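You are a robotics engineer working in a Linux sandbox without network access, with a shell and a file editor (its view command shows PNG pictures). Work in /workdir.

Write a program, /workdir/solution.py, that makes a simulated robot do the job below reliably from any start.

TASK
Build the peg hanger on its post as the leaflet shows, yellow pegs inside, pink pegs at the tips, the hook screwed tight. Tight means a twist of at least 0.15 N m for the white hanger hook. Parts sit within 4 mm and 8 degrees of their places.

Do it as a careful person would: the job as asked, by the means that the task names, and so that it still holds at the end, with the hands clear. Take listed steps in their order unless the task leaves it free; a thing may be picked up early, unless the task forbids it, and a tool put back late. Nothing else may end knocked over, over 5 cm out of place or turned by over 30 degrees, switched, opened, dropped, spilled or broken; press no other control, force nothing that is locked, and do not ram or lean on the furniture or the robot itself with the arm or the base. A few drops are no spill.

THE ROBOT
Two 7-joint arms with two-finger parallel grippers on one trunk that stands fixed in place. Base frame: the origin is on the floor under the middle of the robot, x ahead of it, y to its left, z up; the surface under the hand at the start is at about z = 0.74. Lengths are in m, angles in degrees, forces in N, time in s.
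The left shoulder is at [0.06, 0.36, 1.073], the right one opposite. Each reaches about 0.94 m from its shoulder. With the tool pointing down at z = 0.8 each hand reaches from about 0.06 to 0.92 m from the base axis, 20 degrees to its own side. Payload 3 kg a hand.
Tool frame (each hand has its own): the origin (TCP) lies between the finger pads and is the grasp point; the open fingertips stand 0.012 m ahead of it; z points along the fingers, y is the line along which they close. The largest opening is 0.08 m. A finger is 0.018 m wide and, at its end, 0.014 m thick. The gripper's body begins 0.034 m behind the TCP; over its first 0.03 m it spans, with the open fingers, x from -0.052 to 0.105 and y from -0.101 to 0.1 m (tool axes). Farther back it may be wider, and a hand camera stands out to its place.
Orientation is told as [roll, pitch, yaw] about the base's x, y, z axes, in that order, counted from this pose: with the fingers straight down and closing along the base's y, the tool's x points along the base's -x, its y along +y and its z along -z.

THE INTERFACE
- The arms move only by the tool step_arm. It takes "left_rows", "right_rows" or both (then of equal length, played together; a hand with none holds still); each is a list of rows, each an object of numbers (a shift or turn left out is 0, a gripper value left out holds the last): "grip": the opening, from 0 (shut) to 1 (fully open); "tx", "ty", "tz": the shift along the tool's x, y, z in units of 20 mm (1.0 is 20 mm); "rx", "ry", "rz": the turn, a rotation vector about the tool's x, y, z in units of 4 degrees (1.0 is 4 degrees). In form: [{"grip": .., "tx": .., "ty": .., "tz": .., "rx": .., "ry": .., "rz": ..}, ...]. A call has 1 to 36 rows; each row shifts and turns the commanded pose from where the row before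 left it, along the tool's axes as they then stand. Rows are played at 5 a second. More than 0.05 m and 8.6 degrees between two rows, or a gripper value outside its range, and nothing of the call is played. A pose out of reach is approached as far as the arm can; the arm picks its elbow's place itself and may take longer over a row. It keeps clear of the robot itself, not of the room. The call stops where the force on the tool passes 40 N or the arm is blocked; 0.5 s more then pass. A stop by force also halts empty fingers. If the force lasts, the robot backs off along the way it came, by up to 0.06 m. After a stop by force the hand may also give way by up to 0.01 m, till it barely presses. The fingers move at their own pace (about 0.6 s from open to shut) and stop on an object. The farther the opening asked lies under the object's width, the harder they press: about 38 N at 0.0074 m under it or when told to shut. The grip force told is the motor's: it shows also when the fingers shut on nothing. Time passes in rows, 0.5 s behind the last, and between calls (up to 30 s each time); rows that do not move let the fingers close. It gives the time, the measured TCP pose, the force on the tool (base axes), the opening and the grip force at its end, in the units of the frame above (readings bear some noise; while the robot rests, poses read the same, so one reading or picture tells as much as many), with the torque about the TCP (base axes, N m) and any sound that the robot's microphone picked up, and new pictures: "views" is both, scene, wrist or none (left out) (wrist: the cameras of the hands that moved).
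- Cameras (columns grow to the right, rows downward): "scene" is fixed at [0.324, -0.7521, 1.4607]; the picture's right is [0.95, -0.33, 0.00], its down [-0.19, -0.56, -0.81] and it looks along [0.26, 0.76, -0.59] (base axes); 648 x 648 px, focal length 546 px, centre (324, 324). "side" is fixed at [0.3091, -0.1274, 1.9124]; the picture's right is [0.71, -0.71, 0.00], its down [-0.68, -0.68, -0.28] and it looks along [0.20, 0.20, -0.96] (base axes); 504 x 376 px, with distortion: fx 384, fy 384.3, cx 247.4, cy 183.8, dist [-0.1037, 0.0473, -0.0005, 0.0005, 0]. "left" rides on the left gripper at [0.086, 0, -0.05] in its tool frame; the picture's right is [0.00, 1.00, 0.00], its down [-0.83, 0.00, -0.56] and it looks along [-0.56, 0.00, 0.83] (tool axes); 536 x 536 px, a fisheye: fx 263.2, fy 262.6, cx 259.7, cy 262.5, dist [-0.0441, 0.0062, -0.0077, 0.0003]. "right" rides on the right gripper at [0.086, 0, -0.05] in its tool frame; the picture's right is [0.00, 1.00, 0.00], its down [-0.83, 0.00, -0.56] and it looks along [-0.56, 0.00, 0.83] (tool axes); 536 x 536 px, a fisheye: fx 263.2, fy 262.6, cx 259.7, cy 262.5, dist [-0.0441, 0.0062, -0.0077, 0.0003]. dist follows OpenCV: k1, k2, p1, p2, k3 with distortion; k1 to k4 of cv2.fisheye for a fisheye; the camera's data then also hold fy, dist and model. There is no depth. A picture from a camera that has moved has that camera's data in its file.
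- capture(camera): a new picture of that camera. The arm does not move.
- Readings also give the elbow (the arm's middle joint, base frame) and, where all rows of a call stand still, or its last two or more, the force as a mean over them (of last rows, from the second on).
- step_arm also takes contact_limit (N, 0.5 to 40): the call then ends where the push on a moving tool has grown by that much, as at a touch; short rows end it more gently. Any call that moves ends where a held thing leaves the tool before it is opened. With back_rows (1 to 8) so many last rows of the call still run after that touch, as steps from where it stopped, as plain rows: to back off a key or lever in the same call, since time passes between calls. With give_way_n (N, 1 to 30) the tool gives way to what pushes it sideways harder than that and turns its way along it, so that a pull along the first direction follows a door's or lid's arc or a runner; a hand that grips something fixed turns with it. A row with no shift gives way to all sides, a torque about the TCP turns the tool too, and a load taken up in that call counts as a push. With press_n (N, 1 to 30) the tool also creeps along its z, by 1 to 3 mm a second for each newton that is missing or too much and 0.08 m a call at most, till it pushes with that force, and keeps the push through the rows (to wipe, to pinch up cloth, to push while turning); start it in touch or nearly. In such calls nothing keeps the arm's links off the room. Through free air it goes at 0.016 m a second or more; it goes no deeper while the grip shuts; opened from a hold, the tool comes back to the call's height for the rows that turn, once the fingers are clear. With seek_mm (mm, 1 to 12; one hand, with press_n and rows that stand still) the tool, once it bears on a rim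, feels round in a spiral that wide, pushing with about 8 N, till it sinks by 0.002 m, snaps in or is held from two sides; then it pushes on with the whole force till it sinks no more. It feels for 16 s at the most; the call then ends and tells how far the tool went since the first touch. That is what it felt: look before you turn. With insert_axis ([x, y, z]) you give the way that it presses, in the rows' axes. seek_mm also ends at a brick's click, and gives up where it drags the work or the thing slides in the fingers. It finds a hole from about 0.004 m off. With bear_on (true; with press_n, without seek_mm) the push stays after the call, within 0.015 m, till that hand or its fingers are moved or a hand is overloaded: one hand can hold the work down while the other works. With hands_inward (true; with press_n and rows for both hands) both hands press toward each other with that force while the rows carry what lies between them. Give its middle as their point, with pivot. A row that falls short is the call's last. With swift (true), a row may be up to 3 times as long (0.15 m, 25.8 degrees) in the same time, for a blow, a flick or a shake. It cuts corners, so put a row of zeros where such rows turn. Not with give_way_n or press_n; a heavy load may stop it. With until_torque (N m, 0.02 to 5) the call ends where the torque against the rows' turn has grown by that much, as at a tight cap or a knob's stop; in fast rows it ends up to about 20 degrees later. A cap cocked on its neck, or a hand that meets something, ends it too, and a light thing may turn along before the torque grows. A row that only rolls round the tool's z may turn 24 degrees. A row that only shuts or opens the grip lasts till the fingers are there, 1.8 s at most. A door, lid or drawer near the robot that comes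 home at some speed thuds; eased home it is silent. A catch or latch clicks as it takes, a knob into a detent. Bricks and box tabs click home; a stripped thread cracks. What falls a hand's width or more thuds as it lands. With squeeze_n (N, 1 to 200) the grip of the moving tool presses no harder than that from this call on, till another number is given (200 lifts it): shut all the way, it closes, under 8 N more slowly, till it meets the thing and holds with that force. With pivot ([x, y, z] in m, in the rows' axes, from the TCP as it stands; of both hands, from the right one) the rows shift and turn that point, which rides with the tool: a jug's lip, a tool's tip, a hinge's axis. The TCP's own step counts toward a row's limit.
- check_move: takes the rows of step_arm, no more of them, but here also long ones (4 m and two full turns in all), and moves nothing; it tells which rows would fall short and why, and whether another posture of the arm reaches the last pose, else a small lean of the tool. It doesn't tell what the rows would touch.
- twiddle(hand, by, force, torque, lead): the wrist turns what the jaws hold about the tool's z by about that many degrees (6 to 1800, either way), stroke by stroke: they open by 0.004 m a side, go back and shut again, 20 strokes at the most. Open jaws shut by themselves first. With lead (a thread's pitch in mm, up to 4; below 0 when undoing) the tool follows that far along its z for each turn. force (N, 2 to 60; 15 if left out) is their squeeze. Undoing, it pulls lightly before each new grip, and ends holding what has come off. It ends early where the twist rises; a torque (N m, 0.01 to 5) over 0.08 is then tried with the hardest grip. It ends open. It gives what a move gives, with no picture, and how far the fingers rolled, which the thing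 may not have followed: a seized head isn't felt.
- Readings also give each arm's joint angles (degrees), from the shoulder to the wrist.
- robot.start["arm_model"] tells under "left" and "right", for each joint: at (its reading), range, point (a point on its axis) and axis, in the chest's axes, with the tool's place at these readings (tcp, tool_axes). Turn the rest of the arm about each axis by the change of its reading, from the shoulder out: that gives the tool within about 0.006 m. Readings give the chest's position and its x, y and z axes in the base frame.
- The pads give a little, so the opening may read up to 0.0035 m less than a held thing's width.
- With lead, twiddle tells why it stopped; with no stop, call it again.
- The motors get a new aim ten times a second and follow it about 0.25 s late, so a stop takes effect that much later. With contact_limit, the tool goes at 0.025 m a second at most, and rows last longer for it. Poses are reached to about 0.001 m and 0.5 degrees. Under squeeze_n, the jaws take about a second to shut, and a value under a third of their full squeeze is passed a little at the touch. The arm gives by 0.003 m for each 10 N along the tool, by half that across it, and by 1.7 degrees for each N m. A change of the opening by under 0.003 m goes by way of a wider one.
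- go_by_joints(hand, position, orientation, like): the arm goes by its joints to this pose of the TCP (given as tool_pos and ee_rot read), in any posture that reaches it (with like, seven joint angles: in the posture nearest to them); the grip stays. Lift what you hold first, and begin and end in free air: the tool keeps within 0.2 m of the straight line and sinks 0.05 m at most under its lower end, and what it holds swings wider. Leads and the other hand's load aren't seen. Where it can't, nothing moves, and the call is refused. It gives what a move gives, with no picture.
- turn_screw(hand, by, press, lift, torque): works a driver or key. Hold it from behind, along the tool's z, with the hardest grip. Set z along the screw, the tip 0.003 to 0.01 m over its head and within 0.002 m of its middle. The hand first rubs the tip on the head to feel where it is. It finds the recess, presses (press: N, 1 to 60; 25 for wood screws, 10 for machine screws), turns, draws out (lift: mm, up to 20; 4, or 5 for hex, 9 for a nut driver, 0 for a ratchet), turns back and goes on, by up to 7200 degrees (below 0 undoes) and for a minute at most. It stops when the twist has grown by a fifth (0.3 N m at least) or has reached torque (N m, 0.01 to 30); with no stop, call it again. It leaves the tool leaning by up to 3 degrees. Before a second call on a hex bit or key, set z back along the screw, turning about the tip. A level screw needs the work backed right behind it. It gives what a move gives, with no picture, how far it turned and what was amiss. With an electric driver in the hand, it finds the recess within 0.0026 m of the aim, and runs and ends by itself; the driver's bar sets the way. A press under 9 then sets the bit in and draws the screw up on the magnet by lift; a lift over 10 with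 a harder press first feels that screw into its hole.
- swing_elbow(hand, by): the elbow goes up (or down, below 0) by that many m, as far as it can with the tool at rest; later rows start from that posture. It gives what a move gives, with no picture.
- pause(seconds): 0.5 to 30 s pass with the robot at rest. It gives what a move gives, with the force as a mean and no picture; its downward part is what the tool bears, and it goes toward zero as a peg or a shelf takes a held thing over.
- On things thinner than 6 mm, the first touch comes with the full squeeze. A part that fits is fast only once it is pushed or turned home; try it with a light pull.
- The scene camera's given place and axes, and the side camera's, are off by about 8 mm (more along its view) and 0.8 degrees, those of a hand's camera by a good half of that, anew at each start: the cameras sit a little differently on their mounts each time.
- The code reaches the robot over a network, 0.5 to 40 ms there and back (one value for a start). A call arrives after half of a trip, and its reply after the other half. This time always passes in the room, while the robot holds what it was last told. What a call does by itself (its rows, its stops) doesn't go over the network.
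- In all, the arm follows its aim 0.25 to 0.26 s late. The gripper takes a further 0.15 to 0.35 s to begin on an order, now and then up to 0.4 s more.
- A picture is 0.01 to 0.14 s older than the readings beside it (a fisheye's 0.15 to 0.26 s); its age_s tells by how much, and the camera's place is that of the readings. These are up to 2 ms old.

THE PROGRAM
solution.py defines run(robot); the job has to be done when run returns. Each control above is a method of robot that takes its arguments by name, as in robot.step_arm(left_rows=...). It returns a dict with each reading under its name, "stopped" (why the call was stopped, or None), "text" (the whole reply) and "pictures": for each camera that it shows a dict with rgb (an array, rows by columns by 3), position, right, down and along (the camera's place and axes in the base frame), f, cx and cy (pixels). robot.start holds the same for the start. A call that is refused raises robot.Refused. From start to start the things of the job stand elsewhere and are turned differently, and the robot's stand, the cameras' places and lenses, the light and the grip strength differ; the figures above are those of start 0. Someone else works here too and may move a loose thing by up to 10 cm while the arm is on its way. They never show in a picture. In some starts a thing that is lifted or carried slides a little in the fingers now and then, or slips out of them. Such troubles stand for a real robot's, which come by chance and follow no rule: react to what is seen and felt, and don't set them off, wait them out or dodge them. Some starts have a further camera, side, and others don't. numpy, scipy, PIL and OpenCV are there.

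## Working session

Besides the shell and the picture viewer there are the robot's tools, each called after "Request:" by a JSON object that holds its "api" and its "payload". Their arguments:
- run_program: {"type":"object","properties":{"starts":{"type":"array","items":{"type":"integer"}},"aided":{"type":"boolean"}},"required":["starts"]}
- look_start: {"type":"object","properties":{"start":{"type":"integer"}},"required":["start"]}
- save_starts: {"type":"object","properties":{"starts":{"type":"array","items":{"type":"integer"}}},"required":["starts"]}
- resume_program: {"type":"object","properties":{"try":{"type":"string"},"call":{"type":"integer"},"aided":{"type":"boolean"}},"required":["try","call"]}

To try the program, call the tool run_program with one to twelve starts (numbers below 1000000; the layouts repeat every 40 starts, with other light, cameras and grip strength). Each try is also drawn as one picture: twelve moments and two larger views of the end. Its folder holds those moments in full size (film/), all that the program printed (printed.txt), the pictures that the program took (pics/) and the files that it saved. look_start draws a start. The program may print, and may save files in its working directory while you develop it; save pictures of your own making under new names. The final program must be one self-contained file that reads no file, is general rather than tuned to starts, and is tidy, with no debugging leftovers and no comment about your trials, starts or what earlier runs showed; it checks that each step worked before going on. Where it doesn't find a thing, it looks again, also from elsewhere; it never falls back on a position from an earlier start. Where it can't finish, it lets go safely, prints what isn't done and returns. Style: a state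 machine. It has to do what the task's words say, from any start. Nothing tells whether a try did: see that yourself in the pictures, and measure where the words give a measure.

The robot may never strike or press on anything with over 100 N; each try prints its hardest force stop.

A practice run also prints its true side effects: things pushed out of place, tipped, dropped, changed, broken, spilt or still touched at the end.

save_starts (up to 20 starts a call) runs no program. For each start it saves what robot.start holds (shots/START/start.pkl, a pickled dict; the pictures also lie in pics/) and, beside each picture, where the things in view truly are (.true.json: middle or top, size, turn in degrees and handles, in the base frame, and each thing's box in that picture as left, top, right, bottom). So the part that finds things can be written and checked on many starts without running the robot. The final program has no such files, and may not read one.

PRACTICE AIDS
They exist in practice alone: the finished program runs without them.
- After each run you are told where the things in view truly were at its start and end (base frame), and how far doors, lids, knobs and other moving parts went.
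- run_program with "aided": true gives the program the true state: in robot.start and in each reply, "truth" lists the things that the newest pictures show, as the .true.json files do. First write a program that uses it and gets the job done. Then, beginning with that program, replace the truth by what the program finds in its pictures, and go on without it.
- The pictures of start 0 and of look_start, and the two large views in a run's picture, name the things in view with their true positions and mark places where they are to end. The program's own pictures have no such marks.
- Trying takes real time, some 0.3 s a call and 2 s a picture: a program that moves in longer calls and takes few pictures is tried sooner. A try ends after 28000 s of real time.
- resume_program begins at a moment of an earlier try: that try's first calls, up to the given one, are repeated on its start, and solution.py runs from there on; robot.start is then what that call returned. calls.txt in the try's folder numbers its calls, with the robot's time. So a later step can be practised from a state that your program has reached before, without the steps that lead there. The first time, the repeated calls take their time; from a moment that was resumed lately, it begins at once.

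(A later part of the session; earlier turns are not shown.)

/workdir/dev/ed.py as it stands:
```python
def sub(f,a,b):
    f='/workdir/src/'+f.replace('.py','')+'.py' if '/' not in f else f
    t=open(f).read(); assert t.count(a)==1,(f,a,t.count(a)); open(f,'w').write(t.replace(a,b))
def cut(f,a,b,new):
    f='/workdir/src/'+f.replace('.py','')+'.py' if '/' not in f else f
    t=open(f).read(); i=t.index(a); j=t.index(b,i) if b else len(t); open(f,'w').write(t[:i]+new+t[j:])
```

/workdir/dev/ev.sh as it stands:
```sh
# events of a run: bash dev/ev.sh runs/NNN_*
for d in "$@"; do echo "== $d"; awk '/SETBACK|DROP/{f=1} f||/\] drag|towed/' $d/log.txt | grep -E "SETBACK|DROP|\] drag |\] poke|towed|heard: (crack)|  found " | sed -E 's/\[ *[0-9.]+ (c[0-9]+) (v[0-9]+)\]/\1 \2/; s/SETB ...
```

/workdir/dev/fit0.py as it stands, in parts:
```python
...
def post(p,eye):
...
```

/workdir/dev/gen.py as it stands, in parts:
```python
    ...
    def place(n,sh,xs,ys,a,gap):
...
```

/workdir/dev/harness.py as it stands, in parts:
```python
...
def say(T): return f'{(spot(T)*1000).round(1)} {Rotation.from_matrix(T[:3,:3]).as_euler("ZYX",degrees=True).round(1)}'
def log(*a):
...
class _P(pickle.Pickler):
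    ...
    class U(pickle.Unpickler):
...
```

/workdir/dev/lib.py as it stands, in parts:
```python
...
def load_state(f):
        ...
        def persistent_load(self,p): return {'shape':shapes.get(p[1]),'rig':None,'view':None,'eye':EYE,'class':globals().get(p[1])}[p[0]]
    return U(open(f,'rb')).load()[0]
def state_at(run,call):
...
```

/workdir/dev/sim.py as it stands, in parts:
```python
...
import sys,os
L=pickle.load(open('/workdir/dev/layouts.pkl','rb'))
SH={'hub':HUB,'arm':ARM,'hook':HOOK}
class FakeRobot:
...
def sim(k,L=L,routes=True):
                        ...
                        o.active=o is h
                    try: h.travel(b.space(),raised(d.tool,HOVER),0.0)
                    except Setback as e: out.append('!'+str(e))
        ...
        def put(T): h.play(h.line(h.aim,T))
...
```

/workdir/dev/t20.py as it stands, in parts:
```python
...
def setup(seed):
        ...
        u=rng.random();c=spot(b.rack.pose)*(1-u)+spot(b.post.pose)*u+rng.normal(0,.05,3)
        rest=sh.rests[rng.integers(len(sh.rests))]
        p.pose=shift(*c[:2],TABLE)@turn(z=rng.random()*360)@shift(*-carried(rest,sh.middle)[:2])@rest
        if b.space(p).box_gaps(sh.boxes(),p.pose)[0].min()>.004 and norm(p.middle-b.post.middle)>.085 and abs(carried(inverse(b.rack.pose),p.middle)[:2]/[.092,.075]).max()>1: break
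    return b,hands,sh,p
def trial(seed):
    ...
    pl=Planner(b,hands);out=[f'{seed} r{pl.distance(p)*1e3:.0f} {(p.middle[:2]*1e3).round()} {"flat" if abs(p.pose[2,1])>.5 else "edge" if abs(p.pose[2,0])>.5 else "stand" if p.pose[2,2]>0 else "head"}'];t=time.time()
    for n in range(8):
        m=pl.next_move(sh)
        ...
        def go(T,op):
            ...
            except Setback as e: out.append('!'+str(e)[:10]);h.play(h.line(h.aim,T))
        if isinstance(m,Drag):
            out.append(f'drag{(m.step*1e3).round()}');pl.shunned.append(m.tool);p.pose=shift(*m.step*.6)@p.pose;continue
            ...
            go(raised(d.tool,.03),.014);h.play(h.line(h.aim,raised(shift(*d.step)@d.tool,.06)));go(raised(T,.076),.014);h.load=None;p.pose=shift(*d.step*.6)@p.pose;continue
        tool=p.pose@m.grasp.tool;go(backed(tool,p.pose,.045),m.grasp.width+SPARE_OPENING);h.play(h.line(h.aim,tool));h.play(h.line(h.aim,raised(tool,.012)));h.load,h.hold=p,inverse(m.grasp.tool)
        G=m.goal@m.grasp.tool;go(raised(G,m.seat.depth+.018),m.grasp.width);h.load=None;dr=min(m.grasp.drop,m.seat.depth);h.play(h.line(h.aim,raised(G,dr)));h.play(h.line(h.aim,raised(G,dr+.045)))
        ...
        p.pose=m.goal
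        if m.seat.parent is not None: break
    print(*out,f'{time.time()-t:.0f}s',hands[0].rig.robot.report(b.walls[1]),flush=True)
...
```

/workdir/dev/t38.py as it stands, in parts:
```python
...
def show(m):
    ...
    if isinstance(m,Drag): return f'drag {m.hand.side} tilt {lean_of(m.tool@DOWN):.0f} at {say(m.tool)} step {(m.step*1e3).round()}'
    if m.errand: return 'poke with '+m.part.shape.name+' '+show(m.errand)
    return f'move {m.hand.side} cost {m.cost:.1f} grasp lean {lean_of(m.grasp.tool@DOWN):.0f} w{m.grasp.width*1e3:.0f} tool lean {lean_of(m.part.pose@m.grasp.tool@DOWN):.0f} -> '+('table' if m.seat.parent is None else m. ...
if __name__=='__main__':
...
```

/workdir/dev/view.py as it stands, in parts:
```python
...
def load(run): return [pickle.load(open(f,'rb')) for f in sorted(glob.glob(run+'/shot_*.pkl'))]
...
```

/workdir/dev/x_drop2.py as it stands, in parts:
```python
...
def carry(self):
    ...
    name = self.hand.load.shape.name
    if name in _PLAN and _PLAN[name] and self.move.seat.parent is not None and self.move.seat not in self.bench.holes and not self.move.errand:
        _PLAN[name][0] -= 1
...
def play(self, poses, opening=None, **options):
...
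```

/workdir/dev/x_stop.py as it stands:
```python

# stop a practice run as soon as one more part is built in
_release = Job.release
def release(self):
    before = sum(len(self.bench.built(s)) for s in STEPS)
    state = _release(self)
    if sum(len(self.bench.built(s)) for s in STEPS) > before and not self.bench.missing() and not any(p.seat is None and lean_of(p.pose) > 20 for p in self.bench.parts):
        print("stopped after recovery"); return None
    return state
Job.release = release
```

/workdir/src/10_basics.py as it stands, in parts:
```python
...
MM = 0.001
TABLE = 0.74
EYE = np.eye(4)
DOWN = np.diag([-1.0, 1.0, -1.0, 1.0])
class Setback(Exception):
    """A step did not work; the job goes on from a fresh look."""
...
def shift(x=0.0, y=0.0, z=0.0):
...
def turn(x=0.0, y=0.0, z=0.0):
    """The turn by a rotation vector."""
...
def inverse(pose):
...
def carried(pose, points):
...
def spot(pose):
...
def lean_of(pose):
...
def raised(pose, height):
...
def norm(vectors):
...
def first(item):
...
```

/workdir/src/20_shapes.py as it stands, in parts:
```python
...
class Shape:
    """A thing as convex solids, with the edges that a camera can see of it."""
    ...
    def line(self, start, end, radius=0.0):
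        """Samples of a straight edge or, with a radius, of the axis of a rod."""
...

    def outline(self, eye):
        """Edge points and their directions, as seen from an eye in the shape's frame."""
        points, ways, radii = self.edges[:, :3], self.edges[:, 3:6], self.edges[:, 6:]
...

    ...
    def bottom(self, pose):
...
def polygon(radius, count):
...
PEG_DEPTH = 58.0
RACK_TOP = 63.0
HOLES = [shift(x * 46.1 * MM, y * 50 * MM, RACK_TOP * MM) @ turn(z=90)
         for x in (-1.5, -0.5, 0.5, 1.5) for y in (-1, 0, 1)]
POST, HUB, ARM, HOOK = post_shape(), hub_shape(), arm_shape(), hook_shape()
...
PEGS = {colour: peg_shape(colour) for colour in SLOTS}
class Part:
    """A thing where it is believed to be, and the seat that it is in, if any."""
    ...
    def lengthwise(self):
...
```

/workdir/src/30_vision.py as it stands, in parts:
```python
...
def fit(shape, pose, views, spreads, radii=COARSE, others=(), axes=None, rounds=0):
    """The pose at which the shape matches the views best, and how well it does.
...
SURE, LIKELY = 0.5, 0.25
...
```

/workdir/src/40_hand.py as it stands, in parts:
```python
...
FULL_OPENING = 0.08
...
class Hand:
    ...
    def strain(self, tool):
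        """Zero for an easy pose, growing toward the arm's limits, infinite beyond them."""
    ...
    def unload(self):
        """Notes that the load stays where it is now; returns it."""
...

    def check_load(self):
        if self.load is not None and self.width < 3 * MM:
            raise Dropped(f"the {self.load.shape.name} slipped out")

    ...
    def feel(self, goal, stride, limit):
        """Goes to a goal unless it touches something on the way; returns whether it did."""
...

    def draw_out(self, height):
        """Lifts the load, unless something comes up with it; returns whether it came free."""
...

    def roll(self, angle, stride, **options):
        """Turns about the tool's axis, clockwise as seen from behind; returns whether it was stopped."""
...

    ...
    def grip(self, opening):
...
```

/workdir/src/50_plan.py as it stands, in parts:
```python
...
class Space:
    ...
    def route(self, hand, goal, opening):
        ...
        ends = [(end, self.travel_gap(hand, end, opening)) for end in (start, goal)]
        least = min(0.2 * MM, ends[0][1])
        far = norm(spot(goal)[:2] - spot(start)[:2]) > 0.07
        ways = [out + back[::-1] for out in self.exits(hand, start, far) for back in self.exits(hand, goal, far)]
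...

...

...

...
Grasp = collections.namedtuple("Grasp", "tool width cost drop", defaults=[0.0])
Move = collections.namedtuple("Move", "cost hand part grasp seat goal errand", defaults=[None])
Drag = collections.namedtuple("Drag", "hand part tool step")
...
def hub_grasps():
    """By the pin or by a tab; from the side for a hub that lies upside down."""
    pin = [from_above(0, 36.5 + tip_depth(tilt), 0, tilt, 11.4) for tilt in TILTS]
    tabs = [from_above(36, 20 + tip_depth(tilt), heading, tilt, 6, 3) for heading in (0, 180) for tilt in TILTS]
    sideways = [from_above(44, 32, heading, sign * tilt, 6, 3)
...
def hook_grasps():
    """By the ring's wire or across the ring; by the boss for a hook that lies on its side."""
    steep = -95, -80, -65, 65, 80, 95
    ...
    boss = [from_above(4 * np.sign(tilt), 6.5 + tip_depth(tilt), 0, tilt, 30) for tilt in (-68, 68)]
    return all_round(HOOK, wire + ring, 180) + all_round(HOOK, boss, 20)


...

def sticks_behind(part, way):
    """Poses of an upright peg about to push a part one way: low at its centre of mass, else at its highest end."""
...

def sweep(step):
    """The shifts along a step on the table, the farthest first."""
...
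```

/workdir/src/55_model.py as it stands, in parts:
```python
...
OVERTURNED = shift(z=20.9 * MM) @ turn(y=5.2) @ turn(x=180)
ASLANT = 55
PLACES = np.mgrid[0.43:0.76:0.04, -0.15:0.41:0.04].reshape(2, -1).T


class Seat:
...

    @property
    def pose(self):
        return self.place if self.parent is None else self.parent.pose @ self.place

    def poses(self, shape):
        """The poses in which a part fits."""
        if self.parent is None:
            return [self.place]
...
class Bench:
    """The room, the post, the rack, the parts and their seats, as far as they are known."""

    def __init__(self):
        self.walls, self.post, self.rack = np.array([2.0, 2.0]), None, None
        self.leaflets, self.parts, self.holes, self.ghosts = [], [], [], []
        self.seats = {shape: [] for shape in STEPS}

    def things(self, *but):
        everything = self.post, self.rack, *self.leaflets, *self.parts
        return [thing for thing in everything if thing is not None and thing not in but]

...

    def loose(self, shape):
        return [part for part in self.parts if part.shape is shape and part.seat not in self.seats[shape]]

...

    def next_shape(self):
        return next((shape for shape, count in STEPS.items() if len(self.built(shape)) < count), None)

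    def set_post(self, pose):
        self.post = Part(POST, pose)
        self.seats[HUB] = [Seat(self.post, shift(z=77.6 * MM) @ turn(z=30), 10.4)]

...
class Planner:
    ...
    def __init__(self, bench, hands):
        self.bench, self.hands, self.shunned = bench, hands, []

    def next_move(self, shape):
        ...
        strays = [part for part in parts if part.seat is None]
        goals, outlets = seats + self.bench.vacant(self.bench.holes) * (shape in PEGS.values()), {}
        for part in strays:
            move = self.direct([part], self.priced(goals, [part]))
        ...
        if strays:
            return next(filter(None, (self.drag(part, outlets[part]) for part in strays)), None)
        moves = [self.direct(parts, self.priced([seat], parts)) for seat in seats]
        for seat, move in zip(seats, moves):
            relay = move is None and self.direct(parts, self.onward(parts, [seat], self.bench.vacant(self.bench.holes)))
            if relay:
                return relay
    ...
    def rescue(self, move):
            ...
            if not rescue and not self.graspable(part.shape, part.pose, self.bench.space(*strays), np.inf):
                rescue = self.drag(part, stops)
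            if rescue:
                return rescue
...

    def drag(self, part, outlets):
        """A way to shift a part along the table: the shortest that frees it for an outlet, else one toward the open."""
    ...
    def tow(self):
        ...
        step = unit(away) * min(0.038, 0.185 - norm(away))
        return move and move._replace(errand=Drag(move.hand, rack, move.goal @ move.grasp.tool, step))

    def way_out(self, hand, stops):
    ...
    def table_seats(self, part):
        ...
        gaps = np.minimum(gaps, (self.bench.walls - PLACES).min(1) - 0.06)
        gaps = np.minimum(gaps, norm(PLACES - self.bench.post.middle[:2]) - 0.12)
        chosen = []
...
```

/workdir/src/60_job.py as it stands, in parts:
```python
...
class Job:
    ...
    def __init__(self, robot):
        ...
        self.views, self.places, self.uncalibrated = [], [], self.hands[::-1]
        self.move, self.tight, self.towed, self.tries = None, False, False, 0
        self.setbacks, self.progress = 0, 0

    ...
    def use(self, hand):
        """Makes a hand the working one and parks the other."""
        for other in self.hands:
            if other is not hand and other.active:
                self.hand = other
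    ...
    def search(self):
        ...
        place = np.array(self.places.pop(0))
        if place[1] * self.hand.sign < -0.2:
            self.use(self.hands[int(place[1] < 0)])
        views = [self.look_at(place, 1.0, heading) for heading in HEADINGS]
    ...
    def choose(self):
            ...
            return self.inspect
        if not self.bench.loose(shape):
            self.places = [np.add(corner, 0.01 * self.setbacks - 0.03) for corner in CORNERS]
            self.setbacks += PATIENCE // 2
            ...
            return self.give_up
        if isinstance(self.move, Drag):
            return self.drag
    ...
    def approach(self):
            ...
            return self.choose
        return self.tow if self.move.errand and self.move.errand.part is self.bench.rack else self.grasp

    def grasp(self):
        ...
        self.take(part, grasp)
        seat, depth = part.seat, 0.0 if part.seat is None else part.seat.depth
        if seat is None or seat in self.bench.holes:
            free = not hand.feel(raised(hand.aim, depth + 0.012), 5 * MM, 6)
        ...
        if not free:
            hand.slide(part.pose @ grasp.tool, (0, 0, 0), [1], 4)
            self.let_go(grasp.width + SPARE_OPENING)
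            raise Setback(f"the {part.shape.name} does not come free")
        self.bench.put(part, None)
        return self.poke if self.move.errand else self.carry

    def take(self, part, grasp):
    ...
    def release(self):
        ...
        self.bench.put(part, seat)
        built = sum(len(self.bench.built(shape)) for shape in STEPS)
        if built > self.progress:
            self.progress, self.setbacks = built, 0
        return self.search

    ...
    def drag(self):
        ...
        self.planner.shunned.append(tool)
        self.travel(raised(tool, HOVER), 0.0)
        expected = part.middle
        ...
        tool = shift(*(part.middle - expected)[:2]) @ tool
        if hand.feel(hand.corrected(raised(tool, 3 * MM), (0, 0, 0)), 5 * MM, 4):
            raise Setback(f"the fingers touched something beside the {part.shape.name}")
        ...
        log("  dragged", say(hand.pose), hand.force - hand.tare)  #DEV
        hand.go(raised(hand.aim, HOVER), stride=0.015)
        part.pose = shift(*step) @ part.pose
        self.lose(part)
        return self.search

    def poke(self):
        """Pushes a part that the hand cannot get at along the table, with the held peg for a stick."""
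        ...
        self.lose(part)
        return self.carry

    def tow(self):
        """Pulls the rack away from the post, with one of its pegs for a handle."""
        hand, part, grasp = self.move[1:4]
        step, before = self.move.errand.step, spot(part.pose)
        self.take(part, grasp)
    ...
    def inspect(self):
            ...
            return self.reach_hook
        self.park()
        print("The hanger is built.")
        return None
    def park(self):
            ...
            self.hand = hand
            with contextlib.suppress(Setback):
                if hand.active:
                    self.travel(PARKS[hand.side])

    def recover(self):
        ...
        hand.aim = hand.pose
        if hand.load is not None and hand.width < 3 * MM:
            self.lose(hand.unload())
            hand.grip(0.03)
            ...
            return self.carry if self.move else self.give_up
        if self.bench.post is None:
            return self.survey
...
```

```bash
cd /workdir && cat dev/harness.py && cat > /tmp/e1.py <<'EOF'
from ed import *
# ---- (1) hook by its disc
sub('50_plan','''    """By the ring's wire or across the ring; by the boss for a hook that lies on its side."""''','''    """By the ring's wire or across the ring; by the boss or the disc for a hook that lies on its side."""''')
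sub('50_plan','''    return all_round(HOOK, wire + ring, 180) + all_round(HOOK, boss, 20)
''','''    disc = [Grasp(shift(37 * MM, 0, 2.2 * MM) @ turn(y=-90) @ turn(z=roll), 4.4 * MM, 2.0) for roll in (90, -90)]
    return all_round(HOOK, wire + ring, 180) + all_round(HOOK, boss + disc, 20)
''')
sub('40_hand','''    def check_load(self):
        if self.load is not None and self.width < 3 * MM:
''','''    @property
    def has_dropped(self):
        return self.load is not None and self.width < 1.5 * MM

    def check_load(self):
        if self.has_dropped:
''')
cut('40_hand','    def draw_out(self, height):','    def roll(self','')
# ---- (2) margins
sub('50_plan','''        least = min(0.2 * MM, ends[0][1])
''','''        ends[1] = goal, max(ends[1][1], 2.5 * MM)
        least = min(0.2 * MM, ends[0][1])
''')
# ---- (3) hoist
sub('20_shapes','''    def outline(self, eye):
''','''    def add(self, other, at):
        """Takes in another shape that stands at a pose; its edges only if it has the same colour."""
        self.cloud = np.r_[self.cloud, carried(at, other.cloud)]
        self.corners += [carried(at, corners) for corners in other.corners]
        for normals, depths, middle, size in other.solids:
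            turned = normals @ at[:3, :3].T
            self.solids.append((turned, depths + turned @ spot(at), carried(at, middle), size))
        if other.colour == self.colour:
            points, ways, radii = np.split(other.edges, [3, 6], 1)
            self.edges = np.r_[self.edges, np.c_[carried(at, points), ways @ at[:3, :3].T, radii]]

    def outline(self, eye):
''')
cut('50_plan','def sticks_behind(','def sweep(','')
sub('50_plan','"cost hand part grasp seat goal errand", defaults=[None])','"cost hand part grasp seat goal tow", defaults=[None])')
sub('50_plan','''    pin = [from_above(0, 36.5 + tip_depth(tilt), 0, tilt, 11.4) for tilt in TILTS]
''','''    pin = [from_above(0, floor + tip_depth(tilt), 0, tilt, 11.4, cost)
           for floor, cost in ((36.5, 0), (40, 4)) for tilt in TILTS]
''')
sub('55_model','''ASLANT = 55
''','''ASLANT = 55
UNDER_HANGER = 0.21
LIFT = 0.06
''')
sub('55_model','''    """The room, the post, the rack, the parts and their seats, as far as they are known."""

    def __init__(self):
        self.walls, self.post, self.rack = np.array([2.0, 2.0]), None, None
''','''    """The room, the post, the rack, the parts and their seats, as far as they are known.

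    While the hanger is lifted off the post, it counts as one thing (aloft) and its parts keep their poses.
    """

    def __init__(self):
        self.walls, self.post, self.rack, self.aloft = np.array([2.0, 2.0]), None, None, None
''')
sub('55_model','''        everything = self.post, self.rack, *self.leaflets, *self.parts
''','''        everything = self.post, self.rack, self.aloft, *self.leaflets, *self.parts
        but = [*but, *self.hanger()] if self.aloft else but
''')
sub('55_model','''    def loose(self, shape):
''','''    def hanger(self):
        return [part for shape in STEPS for part in self.built(shape)]

    def hanger_as_one(self):
        shape, pose = Shape("hanger", ARM.colour), self.built(HUB)[0].pose
        for part in self.hanger():
            shape.add(part.shape, inverse(pose) @ part.pose)
        return Part(shape, pose)

    def loose(self, shape):
''')
sub('55_model','''    def next_shape(self):
''','''    def spare_holes(self, shape):
        return self.vacant(self.holes) if shape in PEGS.values() else []

    def next_shape(self):
''')
sub('55_model','''        self.bench, self.hands, self.shunned = bench, hands, []
''','''        self.bench, self.both_hands, self.shunned = bench, hands, []

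    @property
    def hands(self):
        return [hand for hand in self.both_hands if hand.load is None]
''')
sub('55_model','''        goals, outlets = seats + self.bench.vacant(self.bench.holes) * (shape in PEGS.values()), {}
''','''        goals, outlets = seats + self.bench.spare_holes(shape), {}
''')
sub('55_model','''            return next(filter(None, (self.drag(part, outlets[part]) for part in strays)), None)
''','''            return next(filter(None, (self.freeing(part, outlets[part]) for part in strays)), None)
''')
sub('55_model','''            relay = move is None and self.direct(parts, self.onward(parts, [seat], self.bench.vacant(self.bench.holes)))
''','''            relay = move is None and self.direct(parts, self.onward(parts, [seat], self.bench.spare_holes(shape)))
''')
sub('55_model','''                rescue = self.drag(part, stops)
''','''                rescue = self.drag(part, stops)[0]
''')
cut('55_model','    def drag(self, part, outlets):','    def tow(self):','''    def freeing(self, part, outlets):
        """What frees a part that cannot be gripped: a drag or, where that bodes ill, lifting the hanger away."""
        drag, frees = self.drag(part, outlets)
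        tried = sum(norm(spot(tool) - part.middle) < 0.1 for tool in self.shunned)
        return drag if frees and tried < 2 else self.hoist(part) or drag

    def drag(self, part, outlets):
        """A way to shift a part along the table, and whether it frees the part for an outlet.

        It is the shortest that does so even if the part lags, else the one that does most to get it into the open.
        """
        space = self.bench.space(part)
        poses = [shift(*place - part.middle[:2]) @ part.pose for place in PLACES]
        opening = [carried(pose, part.shape.middle)[:2] for pose in poses
                   if space.part_gap(part.shape, pose) > 0.015 and self.graspable(part.shape, pose, space)] or PLACES[:1]
        options = []
        for drag in self.pulls(part, space):
            outcomes = [Part(part.shape, shift(*share * drag.step) @ part.pose) for share in (0.65, 0.9)]
            freed = [moved for moved in outcomes
                     if self.graspable(part.shape, moved.pose, space, 3) and self.direct([moved], outlets, [part])]
            if freed == outcomes:
                return drag, True
            remoteness = norm(opening - outcomes[1].middle[:2]).min() - 2 * min(self.distance(outcomes[1]), 0.2)
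            options.append((remoteness - 0.1 * len(freed), drag))
        return min(options, key=first, default=(0, None))[1], False

    def pulls(self, part, space):
        """The ways to pull a part with the shut fingers on its top, short ones first."""
        if part.shape.bottom(part.pose) > TABLE + RACK_TOP * MM + 0.015:
            return
        least = min(3 * MM, space.part_gap(part.shape, part.pose) - MM)
        heading = turn(z=np.degrees(np.arctan2(*part.lengthwise[1::-1])))[:2, :2]
        steps = [heading @ way * length for length in (0.04, 0.07, 0.1, 0.02) for way in polygon(1, 16)]
        steps = [step for step in steps if (part.middle[:2] + step > (0.39, -0.3)).all()
                 and all(space.part_gap(part.shape, moved @ part.pose) >= least for moved in sweep(step))]
        presses = [(hand, tool) for tool in presses_on(part) for hand in self.hands
                   if hand.strain(tool) < np.inf and not shunning(tool, self.shunned)
                   and space.crowding(hand, tool, 0.0) < np.inf]
        for step in steps:
            for hand, tool in presses[::len(presses) // 200 + 1]:
                if all(space.crowding(hand, moved @ raised(tool, -7 * MM), 0.0) < np.inf for moved in sweep(step)):
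                    yield Drag(hand, part, tool, step)
                    break

    def hoist(self, part):
        """A move in which one hand lifts the hanger, so that the other can get at a part under it."""
        if not self.bench.built(ARM) or self.distance(part) > UNDER_HANGER or part.middle[2] > TABLE + 0.09:
            return None
        handle = (self.bench.built(HOOK) or self.bench.built(HUB))[0]
        offers = [(100 * max(0.0, norm((part.middle - helper.shoulder)[:2]) - 0.65), hand, handle)
                  for hand, helper in itertools.permutations(self.hands)]
        grasps = [grasp for grasp in grasps_of(handle.shape) if lean_of(grasp.tool @ DOWN) < 45 and grasp.width > 8 * MM]
        lifted = [(0.0, handle.seat, raised(handle.pose, LIFT - 0.04))]
        return best_move(self.bench.walls, self.bench.things(), offers, lifted, grasps, self.shunned)

    def clearing(self, shape):
        """While the hanger is aloft: a move or a drag that takes a part away from the post."""
        for part in self.bench.loose(shape):
            if part.seat is None and self.distance(part) < UNDER_HANGER:
                stops = dict.fromkeys(self.table_seats(part), 4.0) | dict.fromkeys(self.bench.spare_holes(shape), 0.0)
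                return self.direct([part], stops) or self.drag(part, stops)[0]
        return None

''')
sub('55_model','''        return move and move._replace(errand=Drag(move.hand, rack, move.goal @ move.grasp.tool, step))
''','''        return move and move._replace(tow=step)
''')
sub('55_model','norm(PLACES - self.bench.post.middle[:2]) - 0.12)','norm(PLACES - self.bench.post.middle[:2]) - UNDER_HANGER + 0.065)')
# ---- job
sub('60_job','''        self.move, self.tight, self.towed, self.tries = None, False, False, 0
''','''        self.move, self.rehanging, self.tight, self.towed, self.tries = None, None, False, False, 0
''')
sub('60_job','''        """Makes a hand the working one and parks the other."""
        for other in self.hands:
''','''        """Makes a hand the working one and parks the other, if that is empty."""
        for other in self.planner.hands:
''')
sub('60_job','''        if place[1] * self.hand.sign < -0.2:
''','''        if place[1] * self.hand.sign < -0.2 and not self.bench.aloft:
''')
cut('60_job','''        if not self.bench.loose(shape):
            self.places = [np.add''','''        if isinstance(self.move, Drag):''','''        if self.bench.aloft:
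            self.move = self.planner.clearing(shape) if self.setbacks <= PATIENCE else None
            if self.move is None:
                return self.rehang
        elif not self.bench.loose(shape):
            self.places = [np.add(corner, 0.01 * self.setbacks - 0.03) for corner in CORNERS]
            self.setbacks += PATIENCE // 2
            raise Setback(f"no {shape.name} is in sight")
        elif shape in PEGS.values() and self.bench.rack is not None and not self.towed:
            self.move = self.planner.tow()
        self.move = self.move or self.planner.next_move(shape)
        if self.move is None or self.setbacks > PATIENCE:
            print(f"There is no way to bring the next {shape.name}.")
            return self.give_up
''')
sub('60_job','''        return self.tow if self.move.errand and self.move.errand.part is self.bench.rack else self.grasp
''','''        if part in self.bench.hanger():
            return self.hoist
        return self.grasp if self.move.tow is None else self.tow
''')
cut('60_job','''        seat, depth = part.seat, 0.0 if part.seat is None else part.seat.depth
''','''            hand.slide(part.pose @ grasp.tool, (0, 0, 0), [1], 4)''','''        depth = 0.0 if part.seat is None else part.seat.depth
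        if hand.feel(raised(hand.aim, depth + 0.012), 5 * MM, 6):
''')
sub('60_job','''        return self.poke if self.move.errand else self.carry
''','''        return self.carry
''')
sub('60_job','''        self.let_go(grasp.width + SPARE_OPENING)
        part.pose = raised(part.pose, (spot(seat.pose) - spot(part.pose))[2])
''','''        self.let_go(grasp.width + SPARE_OPENING)
        if part is self.bench.aloft:
            return self.find_hanger
        part.pose = raised(part.pose, (spot(seat.pose) - spot(part.pose))[2])
''')
sub('60_job','''        built = sum(len(self.bench.built(shape)) for shape in STEPS)
        if built > self.progress:
            self.progress, self.setbacks = built, 0
''','''        if len(self.bench.hanger()) > self.progress:
            self.progress, self.setbacks = len(self.bench.hanger()), 0
''')
sub('60_job','self.travel(raised(tool, HOVER), 0.0)','self.travel(backed(tool, EYE, HOVER), 0.0)')
sub('60_job','hand.feel(hand.corrected(raised(tool, 3 * MM), (0, 0, 0)), 5 * MM, 4)','hand.feel(hand.corrected(backed(tool, EYE, 3 * MM), (0, 0, 0)), 5 * MM, 4)')
sub('60_job','''        hand.go(raised(hand.aim, HOVER), stride=0.015)
        part.pose = shift(*step) @ part.pose
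''','''        hand.go(backed(raised(hand.aim, 4 * MM), EYE, HOVER), stride=0.015)
        part.pose = shift(*step) @ part.pose
''')
cut('60_job','    def poke(self):','    def tow(self):','''    def hoist(self):
        """Lifts the hanger off the post and holds it aside, so that the other hand gets under it."""
        hand, handle, grasp = self.move[1:4]
        self.setbacks += 2
        self.take(handle, grasp)
        hanger = self.bench.aloft = self.bench.hanger_as_one()
        hand.load, hand.hold = hanger, hand.hold @ inverse(handle.pose) @ hanger.pose
        seat = Seat(self.bench.post, inverse(self.bench.post.pose) @ hanger.pose, SPIGOT_HEIGHT)
        self.rehanging = Move(0.0, hand, hanger, grasp._replace(tool=inverse(hand.hold)), seat, hanger.pose)
        if hand.feel(raised(hand.aim, LIFT), 5 * MM, 12):
            raise Setback("the hanger does not come off the post")
        ray, aside = spot(hand.aim) - hand.shoulder, spot(PARKS[hand.side]) + [0.12, 0, 0]
        aside[1] = min(aside[1], self.bench.walls[1] - 0.2)
        self.travel(shift(*aside) @ turn(z=-np.degrees(np.arctan2(ray[1], ray[0]))) @ shift(*-spot(hand.aim)) @ hand.aim)
        hanger.pose = hand.pose @ hand.hold
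        self.use(self.planner.hands[0])
        return self.choose

    def rehang(self):
        with contextlib.suppress(Setback):
            self.use(self.rehanging.hand)
        self.hand, self.move = self.rehanging.hand, self.rehanging
        return self.carry

    def find_hanger(self):
        """Sees whether the hanger, once out of the fingers, sits on the post."""
        hub, seat, self.bench.aloft = self.bench.built(HUB)[0], self.bench.seats[HUB][0], None
        view = self.look_at(spot(seat.pose), 1.03)
        self.bench.follow_hanger(view)
        hanger = self.bench.hanger_as_one()
        pose, match = fit(hanger.shape, hanger.pose, [view], SEATED)
        log("  hanger", say(inverse(seat.pose) @ pose), round(match, 2))  #DEV
        if match < SURE - 0.1 or not seat.holds(Part(HUB, pose)):
            self.bench.forget(hub)
            print("The hanger has come off its post.")
            return self.give_up
        return self.search

''')
sub('60_job','step, before = self.move.errand.step, spot(part.pose)','step, before = self.move.tow, spot(part.pose)')
cut('60_job','''        if hand.load is not None and hand.width < 3 * MM:
''','''        if self.bench.post is None:''','''        if hand.load is not None and hand.load is self.bench.aloft:
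            if not hand.has_dropped:
                return self.rehang
            self.let_go(RING_OPENING)
            return self.find_hanger
        if hand.has_dropped:
            self.lose(hand.unload())
            hand.grip(0.03)
        elif move is not None and move.part in self.bench.parts:
            self.planner.shunned.append((move.goal if hand.load else move.part.pose) @ move.grasp.tool)
        if hand.load is not None and hand.load.seat is not None:
            self.let_go(RING_OPENING)
        self.rise()
        if hand.load is not None:
            self.move = self.planner.way_out(hand, self.bench.spare_holes(hand.load.shape))
            return self.carry if self.move else self.give_up
''')
cut('60_job','''        with contextlib.suppress(Setback):
            self.rise()
            move =''','''        self.park()
        undone''','''        unseated = hand.load is not None and hand.load.seat is None
        with contextlib.suppress(Setback):
            self.rise()
            move = unseated and self.planner.way_out(hand, [])
            if move:
                self.travel(raised(move.goal @ move.grasp.tool, 0.02))
        with contextlib.suppress(Setback):
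            if unseated:
                hand.feel(raised(hand.aim, TABLE - hand.load.shape.bottom(hand.pose @ hand.hold)), 5 * MM, 3)
        with contextlib.suppress(Setback):
            if hand.load is not None:
                self.let_go(min(hand.width + SPARE_OPENING, FULL_OPENING))
        if self.bench.aloft and self.rehanging.hand.load:
            return self.rehang
        if self.bench.aloft:
            self.bench.forget(self.bench.built(HUB)[0])
''')
sub('20_shapes','''RACK_TOP = 63.0
''','''RACK_TOP = 63.0
SPIGOT_HEIGHT = 10.4
''')
sub('55_model','turn(z=30), 10.4)]','turn(z=30), SPIGOT_HEIGHT)]')
EOF
PYTHONPATH=/workdir/dev python /tmp/e1.py && grep -n "errand\|draw_out" src/* dev/x_drop2.py dev/sim.py dev/t20.py dev/t38.py | cut -c1-80; grep -h "room" runs/026_*/log.txt | cut -c1-70 | head -8
```

```text
# ================= DEV HARNESS =================
import pickle, time as _time, os as _os, traceback as _tb
_LOG = []
_N = {"calls": 0, "views": 0}
_RIG = [None]
def say(T): return f'{(spot(T)*1000).round(1)} {Rotation.from_matrix(T[:3,:3]).as_euler("ZYX",degrees=True).round(1)}'
def log(*a):
    t = _RIG[0].readings["time_s"] if _RIG[0] else 0
    with open("log.txt", "a") as f: print(f"[{t:6.1f} c{_N['calls']} v{_N['views']}]", *a, file=f)
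_call = Rig.call
def _call2(self, control, **k):
    _RIG[0] = self
    r = _call(self, control, **k); _N["calls"] += 1
    if r: log("  STOPPED", str(r)[:200])
    for l in self.readings["text"].split("\n"):
        if "sound" in l.lower() or "heard" in l.lower(): log("  SOUND", l[:200])
    return r
Rig.call = _call2
_vinit = View.__init__
def _vinit2(self, picture, hand):
    _vinit(self, picture, hand); _N["views"] += 1; _N["calls"] += 1; self.number = _N["views"]
    d = {k: v for k, v in picture.items() if k != "rgb"}
    d.update(png=cv2.imencode(".png", picture["rgb"])[1], tool=hand.pose, width=hand.width, side=hand.side, mount=hand.mount, wood=hand.wood)
    pickle.dump(d, open(f"view_{_N['views']:03d}.pkl", "wb"))
View.__init__ = _vinit2

import io as _io, base64 as _b64, zlib as _zlib
def _shapes(): return {s.name: s for s in (POST, HUB, ARM, HOOK, RACK, LEAFLET, *PEGS.values())}
_CLASSES = lambda: {k: v for k, v in globals().items() if isinstance(v, type) and v.__module__ == Job.__module__}
class _P(pickle.Pickler):
    def persistent_id(self, o):
        if isinstance(o, Shape) and _shapes().get(o.name) is o: return ("shape", o.name)
        if isinstance(o, Rig): return ("rig", "")
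        if isinstance(o, View): return ("view", "")
        if o is EYE: return ("eye", "")
        if isinstance(o, type) and _CLASSES().get(o.__name__) is o: return ("class", o.__name__)
def checkpoint(job, state):
    log("STATE", state.__name__, _time.strftime("%H:%M:%S"))
    f = _io.BytesIO(); _P(f).dump((job, state.__name__)); open(f"state_{_N['calls']:04d}_{state.__name__}.pkl", "wb").write(f.getvalue())
def restore(robot, data, calls):
    rig = Rig(robot); _RIG[0] = rig; _N["calls"] = calls
    class U(pickle.Unpickler):
        def persistent_load(self, p): return {"shape": _shapes().get(p[1]), "rig": rig, "view": None, "eye": EYE, "class": _CLASSES().get(p[1])}[p[0]]
    job, name = U(_io.BytesIO(_zlib.decompress(_b64.b64decode(data)))).load()
    job.views = []
    for o, d in ((job, dict(places=[], towed=False, uncalibrated=[], setbacks=0, progress=0)), (job.bench, dict(ghosts=[])), (job.planner, dict(shunned=[]))):
        for k, v in d.items(): o.__dict__.setdefault(k, v)
    return job, name
dev/x_drop2.py:10:    if name in _PLAN and _PLAN[name] and self.move.seat.parent
dev/sim.py:46:                towed=True;step=m.errand.step;b.move(b.rack,shift(
dev/sim.py:48:        if m and not isinstance(m,Drag) and m.errand:
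dev/sim.py:49:            d=m.errand;out.append(f'POKE{d.hand.side[0]}{(d.part.m
dev/t20.py:35:        if m.errand:
dev/t20.py:36:            d=m.errand;out.append(f'poke{(d.step*1e3).round()}');T
dev/t38.py:5:    if m.errand: return 'poke with '+m.part.shape.name+' '+show(m.e
[  17.8 c14 v4] room [1.032 0.536] [('[839.1 105.  738.7] [0.1 0.  0. 
[  18.4 c14 v4] room [1.042 0.534] [('[840.4  96.8 735.7] [0.5 0.  0. 
[  17.2 c14 v4] room [1.102 0.59 ] [('[878.8 170.3 737.1] [0.5 0.  0. 
[  16.1 c14 v4] room [1.042 0.534] [('[795.9  57.6 734.7] [-9.3  0.   
[  17.5 c14 v4] room [1.038 0.586] [('[835.2 148.1 732.5] [-1.5  0.   
[  17.2 c14 v4] room [1.04  0.546] [('[820.1  55.5 737.8] [-3.8  0.   
[  17.4 c14 v4] room [1.07  0.584] [('[853.8 139.5 736.3] [0.5 0.  0. 
[  17.8 c14 v4] room [1.046 0.542] [('[831.9 146.1 733.9] [2.8 0.  0. 
```

```bash
cd /workdir && cat > /tmp/e2.py <<'EOF'
from ed import *
D='/workdir/dev/'
sub(D+'harness.py','''(job.bench, dict(ghosts=[])), (job.planner, dict(shunned=[]))):''','''(job.bench, dict(ghosts=[], aloft=None)), (job.planner, dict(shunned=[], both_hands=job.hands))):''')
sub(D+'lib.py','''    return U(open(f,'rb')).load()[0]''','''    j=U(open(f,'rb')).load()[0];j.bench.__dict__.setdefault('aloft',None);j.planner.both_hands=j.hands;return j''')
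sub(D+'x_drop2.py',' and not self.move.errand:',':')
sub(D+'t38.py',"""    if m.errand: return 'poke with '+m.part.shape.name+' '+show(m.errand)
""","""    if m.part.seat is m.seat: return f'hoist {m.hand.side} by {m.part.shape.name} w{m.grasp.width*1e3:.0f} lean {lean_of(m.grasp.tool@DOWN):.0f} cost {m.cost:.1f}'
""")
sub(D+'sim.py','step=m.errand.step','step=m.tow')
cut(D+'sim.py',"        if m and not isinstance(m,Drag) and m.errand:","        if isinstance(m,Drag):","""        if m and not isinstance(m,Drag) and m.part.seat is m.seat: out.append('HOIST');break
""")
sub(D+'sim.py','raised(d.tool,HOVER),0.0)','backed(d.tool,EYE,HOVER),0.0)')
cut(D+'t20.py','    for n in range(8):','        tool=p.pose@m.grasp.tool;','''    for n in range(12):
        m=pl.clearing(sh) if b.aloft else pl.next_move(sh)
        def use(h):
            for o in pl.hands:
                if o is not h and o.active: o.travel(b.space(),PARKS[o.side],.03)
                o.active=o is h
        def go(T,op):
            try: h.travel(b.space(h.load),T,op)
            except Setback as e: out.append('!'+str(e)[:10]);h.play(h.line(h.aim,T))
        if b.aloft and not m:
            h,T=back;use(h);go(raised(T,.028),None);h.play(h.line(h.aim,T));h.load=b.aloft=None;h.play(h.line(h.aim,raised(T,.045)));out.append('rehang');continue
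        if not m: out.append('STUCK');break
        h=m.hand;use(h)
        if isinstance(m,Drag):
            out.append(f'drag{(m.step*1e3).round()}/{lean_of(m.tool@DOWN):.0f}');pl.shunned.append(m.tool);go(backed(m.tool,EYE,.045),0.);h.play(h.line(h.aim,backed(shift(*m.step)@m.tool,EYE,.045)));p.pose=shift(*m.step*.7)@p.pose;continue
        if m.part.seat is m.seat:
            out.append(f'hoist{h.side[0]}/{lean_of(m.grasp.tool@DOWN):.0f}w{m.grasp.width*1e3:.0f}({m.cost:.0f})');T=m.part.pose@m.grasp.tool;go(raised(T,.045),m.grasp.width+.011);h.play(h.line(h.aim,T));back=h,T
            b.aloft=h.load=b.hanger_as_one();h.hold=inverse(T)@h.load.pose;h.play(h.line(h.aim,raised(T,LIFT)))
            ray,aside=spot(h.aim)-h.shoulder,spot(PARKS[h.side])+[.12,0,0];aside[1]=min(aside[1],b.walls[1]-.2)
            go(shift(*aside)@turn(z=-np.degrees(np.arctan2(ray[1],ray[0])))@shift(*-spot(h.aim))@h.aim,None);h.load.pose=h.aim@h.hold;continue
''')
sub(D+'t20.py',"        if m.seat.parent is not None: break","        if m.seat.parent is not None and not b.aloft: break\n        if m.seat.parent is not None: b.put(p,m.seat)")
sub(D+'t20.py',"norm(p.middle-b.post.middle)>.085 and","norm(p.middle-b.post.middle)>.07 and norm(p.middle-b.post.middle)<.22 and")
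EOF
PYTHONPATH=/workdir/dev python /tmp/e2.py && cd dev && export OMP_NUM_THREADS=1 OPENBLAS_NUM_THREADS=1 && (timeout 560 python t20.py 0 10 > g1.txt 2>&1 & timeout 560 python t38.py 029_start89:284 029_start89:367 029_start97:486 029_start80:400 029_start86:900 029_start92:900 029_start96:900 2>&1 | grep -v Warn | cut -c1-200; wait; cut -c1-230 g1.txt)
```

```text
029_start89:284 hook post [660.  149.6 740. ] [0. 0. 0.] rack [ 584.9 -181.7  740. ] [3.1 0.  0. ] ['[798.9 -80.3 783.1] [174.4   6.4 113.3]']
    move right cost 5.4 grasp lean 90 w4 tool lean 43 -> table[391.8  15.6 776.8] [77.7  5.7 54.8] 4s
029_start89:367 hook post [660.  149.6 740. ] [0. 0. 0.] rack [ 584.9 -181.7  740. ] [3.1 0.  0. ] ['[ 756.4 -149.1  782.4] [ -30.1   -5.1 -115.2]']
    move right cost 5.2 grasp lean 90 w4 tool lean 43 -> table[409.3 297.5 776.7] [-35.8  -4.6 -54.9] 4s
029_start97:486 hook post [660.1 149.7 740. ] [ 0.  0. -0.] rack [ 582.3 -142.2  739.4] [6.6 0.  0. ] ['[704.  -60.2 782.4] [ -36.1   -5.1 -115.2]']
    drag right tilt 0 at [725.7 -32.6 836.1] [-62.6  -0.3 180. ] step [ 19. -35.] 43s
029_start80:400 arm post [660.1 149.9 740. ] [0. 0. 0.] rack [584.9 -98.4 740. ] [3.8 0.  0. ] ['[648.1 280.1 740. ] [-122.1    0.     0. ]']
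    drag left tilt 53 at [637.7 268.7 777.4] [-59.8 -53.  180. ] step [-41.  57.] 46s
029_start86:900 yellow peg post [660.   49.6 740. ] [-0.  0.  0.] rack [ 491.8 -183.2  739.1] [15.  0.  0.] ['[545.4  81.2 747. ] [-28.3   0.   87.3]']
    hoist right by hook w9 lean 0 cost 0.0 53s
029_start92:900 yellow peg post [660.  149.9 740. ] [-0.  0.  0.] rack [ 501.4 -123.5  739.5] [148.9   0.    0. ] ['[655.  -28.7 747. ] [-41.6   0.   87.3]']
    drag right tilt 45 at [698.6  11.4 766.8] [110.7 -45.3 180. ] step [ 30. -27.] 38s
029_start96:900 yellow peg post [660.1 149.8 740. ] [0. 0. 0.] rack [ 600.4 -180.8  739. ] [163.9   0.    0. ] ['[729.1  99.6 747. ] [-137.3    0.    87.3]']
    hoist right by hook w9 lean 20 cost 10.6 34s
0 r106 [730.  71.] head hoistr/10w9(9) drag[-23. -97.]/1 drag[-23. -97.]/1 rehang drag[ -5. -19.]/1 drag[  6. -39.]/4 drag[ -5. -19.]/4 drag[-3. 20.]/1 drag[  3. -20.]/8 drag[-3. 20.]/1 drag[  3. -20.]/1 drag[-3. 20.]/10 533s  |l 
```

```bash
cd /workdir && sed -i 's/rest=sh.rests\[rng.integers(len(sh.rests))\]/rest=sh.rests[rng.integers(4)]/' dev/t20.py && W=130 bash dev/ev.sh runs/029_start86 runs/029_start96 | grep -v "found" | head -30; ls runs/029_start86/state_*choose.pkl | tail -12 | xargs -n1 basename | tr '\n' ' '; ls runs/029_start96/state_*choose.pkl | tail -14 | xargs -n1 basename | tr '\n' ' '
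```

```text
== runs/029_start86
c87 v18 ! grasp the arm slipped out
c125 v24 DROP arm [638 140 868] [124 -0 -0. ] row 3 of 17 r 117
c127 v24 ! carry the arm slipped out
c225 v37 DROP arm [593 119 864] [165 0. 0. ] row 8 of 11 r 119
c227 v37 ! carry the arm slipped out
c329 v50 DROP hook [ 855 -224 871] [-27. 1 -0] row 4 of 14 r 332
c331 v50 ! carry the hook slipped out
c451 v66 ! carry the yellow peg slipped out
c530 v82 DROP yellow peg [597 -55 991] [53 0. -0. ] row 7 of 17 r 122
c532 v82 ! carry the yellow peg slipped out
c586 v95 poke left [538 -76 750. ] [ 11 -85 0. ] tool [586 -82 824] [ 79 0. 180. ] [-0.11 0.021]
c649 v109 drag right [481. -46 750. ] [-21 -85 0. ] tool [496 -46 778. ] [-32 -30 180. ] [-0.037 0.014]
c649 v109 ! drag no free way for the right hand
c649 v109 drag left [481. -46 750. ] [-21 -85 0. ] tool [483 -49 778] [-33 -19. 180. ] [-0.037 0.014]
c667 v113 drag left [ 492 -212 813. ] [-124 85 0. ] tool [ 505 -193 833] [-154 -1 -180. ] [ 0.033 -0.022]
c690 v117 drag left [ 509 -222 810. ] [152 -0. -87] tool [ 520 -202 828] [-154 -1 -180. ] [0.004 0.04 ]
c782 v130 ! release the yellow peg is not in its seat
c791 v133 drag right [557 103 747. ] [-29 0. 87] tool [561 124 768] [-54 -53. 180. ] [-0.061 0.035]
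c791 v133 ! drag no free way for the right hand
c791 v133 drag right [557 103 747. ] [-29 0. 87] tool [571 137 767] [-44 -55 180. ] [-0.061 0.035]
c791 v133 ! drag no free way for the right hand
c791 v133 drag right [557 103 747. ] [-29 0. 87] tool [571 140 767] [-25 -57 180. ] [-0.061 0.035]
c791 v133 ! drag no free way for the right hand
c791 v133 drag right [557 103 747. ] [-29 0. 87] tool [579 149 766] [-45 -53 180. ] [-0.061 0.035]
c791 v133 ! drag no free way for the right hand
c791 v133 drag left [557 103 747. ] [-29 0. 87] tool [580 151 766] [-75 -54 180. ] [-0.061 0.035]
c792 v133 ! drag no free way for the left hand
c792 v133 drag right [557 103 747. ] [-29 0. 87] tool [549 102 771] [ -1 -59 180. ] [-0.061 0.035]
c793 v133 ! drag no free way for the right hand
state_0516_choose.pkl state_0575_choose.pkl state_0649_choose.pkl state_0667_choose.pkl state_0690_choose.pkl state_0721_choose.pkl state_0754_choose.pkl state_0791_choose.pkl state_0792_choose.pkl state_0793_choose.pkl state_0794_choose.pkl state_0838_choose.pkl state_0273_choose.pkl state_0301_choose.pkl state_0324_choose.pkl state_0349_choose.pkl state_0373_choose.pkl state_0392_choose.pkl state_0413_choose.pkl state_0436_choose.pkl state_0456_choose.pkl state_0478_choose.pkl state_0555_choose.pkl state_0583_choose.pkl state_0618_choose.pkl state_0642_choose.pkl 
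```

```bash
cd /workdir && cat > dev/x_reset.py <<'EOF'

_resumed = resumed
def resumed(robot):
    job, name = _resumed(robot); job.setbacks = 0; job.planner.shunned = []
    return job, name
EOF
python dev/build.py dev runs/029_start86/state_0791_choose.pkl dev/x_reset.py dev/x_stop.py
```

```text
2491 lines
```

Request:
{"api": "resume_program", "payload": {"try": "029_start86", "call": 791}}

```text
start 86: the program ran to its end; ended at 1816 s after 232 calls; force stops 1, the hardest at 40 N; side effects: none; picture: runs/030_start86/film.png
truly, at the start (base frame, m): white hanger hub middle [0.756, 0.066, 0.765], turned 112.0 degrees; blue hanger arm middle [0.564, 0.305, 0.75], turned -169.0 degrees; yellow hanger peg middle [0.412, -0.152, 0.778], turned -75.0 degrees; pink hanger peg middle [0.425, -0.201, 0.778], turned -75.0 degrees; blue hanger arm middle [0.726, 0.47, 0.75], turned 37.0 degrees; yellow hanger peg middle [0.482, -0.237, 0.778], turned -75.0 degrees; pink hanger peg middle [0.456, -0.141, 0.778], turned -75.0 degrees; blue hanger arm middle [0.442, 0.072, 0.75], turned -104.0 degrees; yellow hanger peg middle [0.437, -0.249, 0.778], turned -75.0 degrees; pink hanger peg middle [0.469, -0.189, 0.778], turned -75.0 degrees; blue hanger arm middle [0.633, -0.052, 0.75], turned 178.0 degrees; yellow hanger peg middle [0.514, -0.177, 0.778], turned -75.0 degrees; pink hanger peg middle [0.501, -0.129, 0.778], turned -75.0 degrees; blue hanger arm middle [0.49, 0.412, 0.75], turned 146.0 degrees; yellow hanger peg middle [0.526, -0.226, 0.778], turned -75.0 degrees; pink hanger peg middle [0.571, -0.214, 0.778], turned -75.0 degrees
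truly, at the end (base frame, m): white hanger hub middle [0.66, 0.05, 0.843], turned 151.0 degrees; blue hanger arm middle [0.659, 0.142, 0.846], turned 91.0 degrees; yellow hanger peg middle [0.662, -0.046, 0.822], turned 92.0 degrees; pink hanger peg middle [0.423, -0.201, 0.778], turned -75.0 degrees; blue hanger arm middle [0.662, -0.041, 0.846], turned -89.0 degrees; yellow hanger peg middle [0.48, -0.237, 0.778], turned -75.0 degrees; pink hanger peg middle [0.454, -0.141, 0.778], turned -75.0 degrees; blue hanger arm middle [0.582, 0.003, 0.846], turned -149.0 degrees; yellow hanger peg middle [0.436, -0.249, 0.778], turned -75.0 degrees; pink hanger peg middle [0.467, -0.189, 0.778], turned -76.0 degrees; blue hanger arm middle [0.58, 0.094, 0.846], turned 151.0 degrees; yellow hanger peg middle [0.743, 0.099, 0.822], turned 31.0 degrees; pink hanger peg middle [0.498, -0.129, 0.778], turned -75.0 degrees; blue hanger arm middle [0.74, 0.005, 0.846], turned -29.0 degrees; yellow hanger peg middle [0.744, 0.003, 0.822], turned -29.0 degrees; pink hanger peg middle [0.569, -0.213, 0.778], turned -75.0 degrees
Setback: the yellow peg slipped out.
solution.py:1934: UserWarning: Gimbal lock detected. Setting third angle to zero since it is not possible to uniquely determine all angles.
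  state = state()
Setback: the yellow peg slipped out.
stopped after recovery
```

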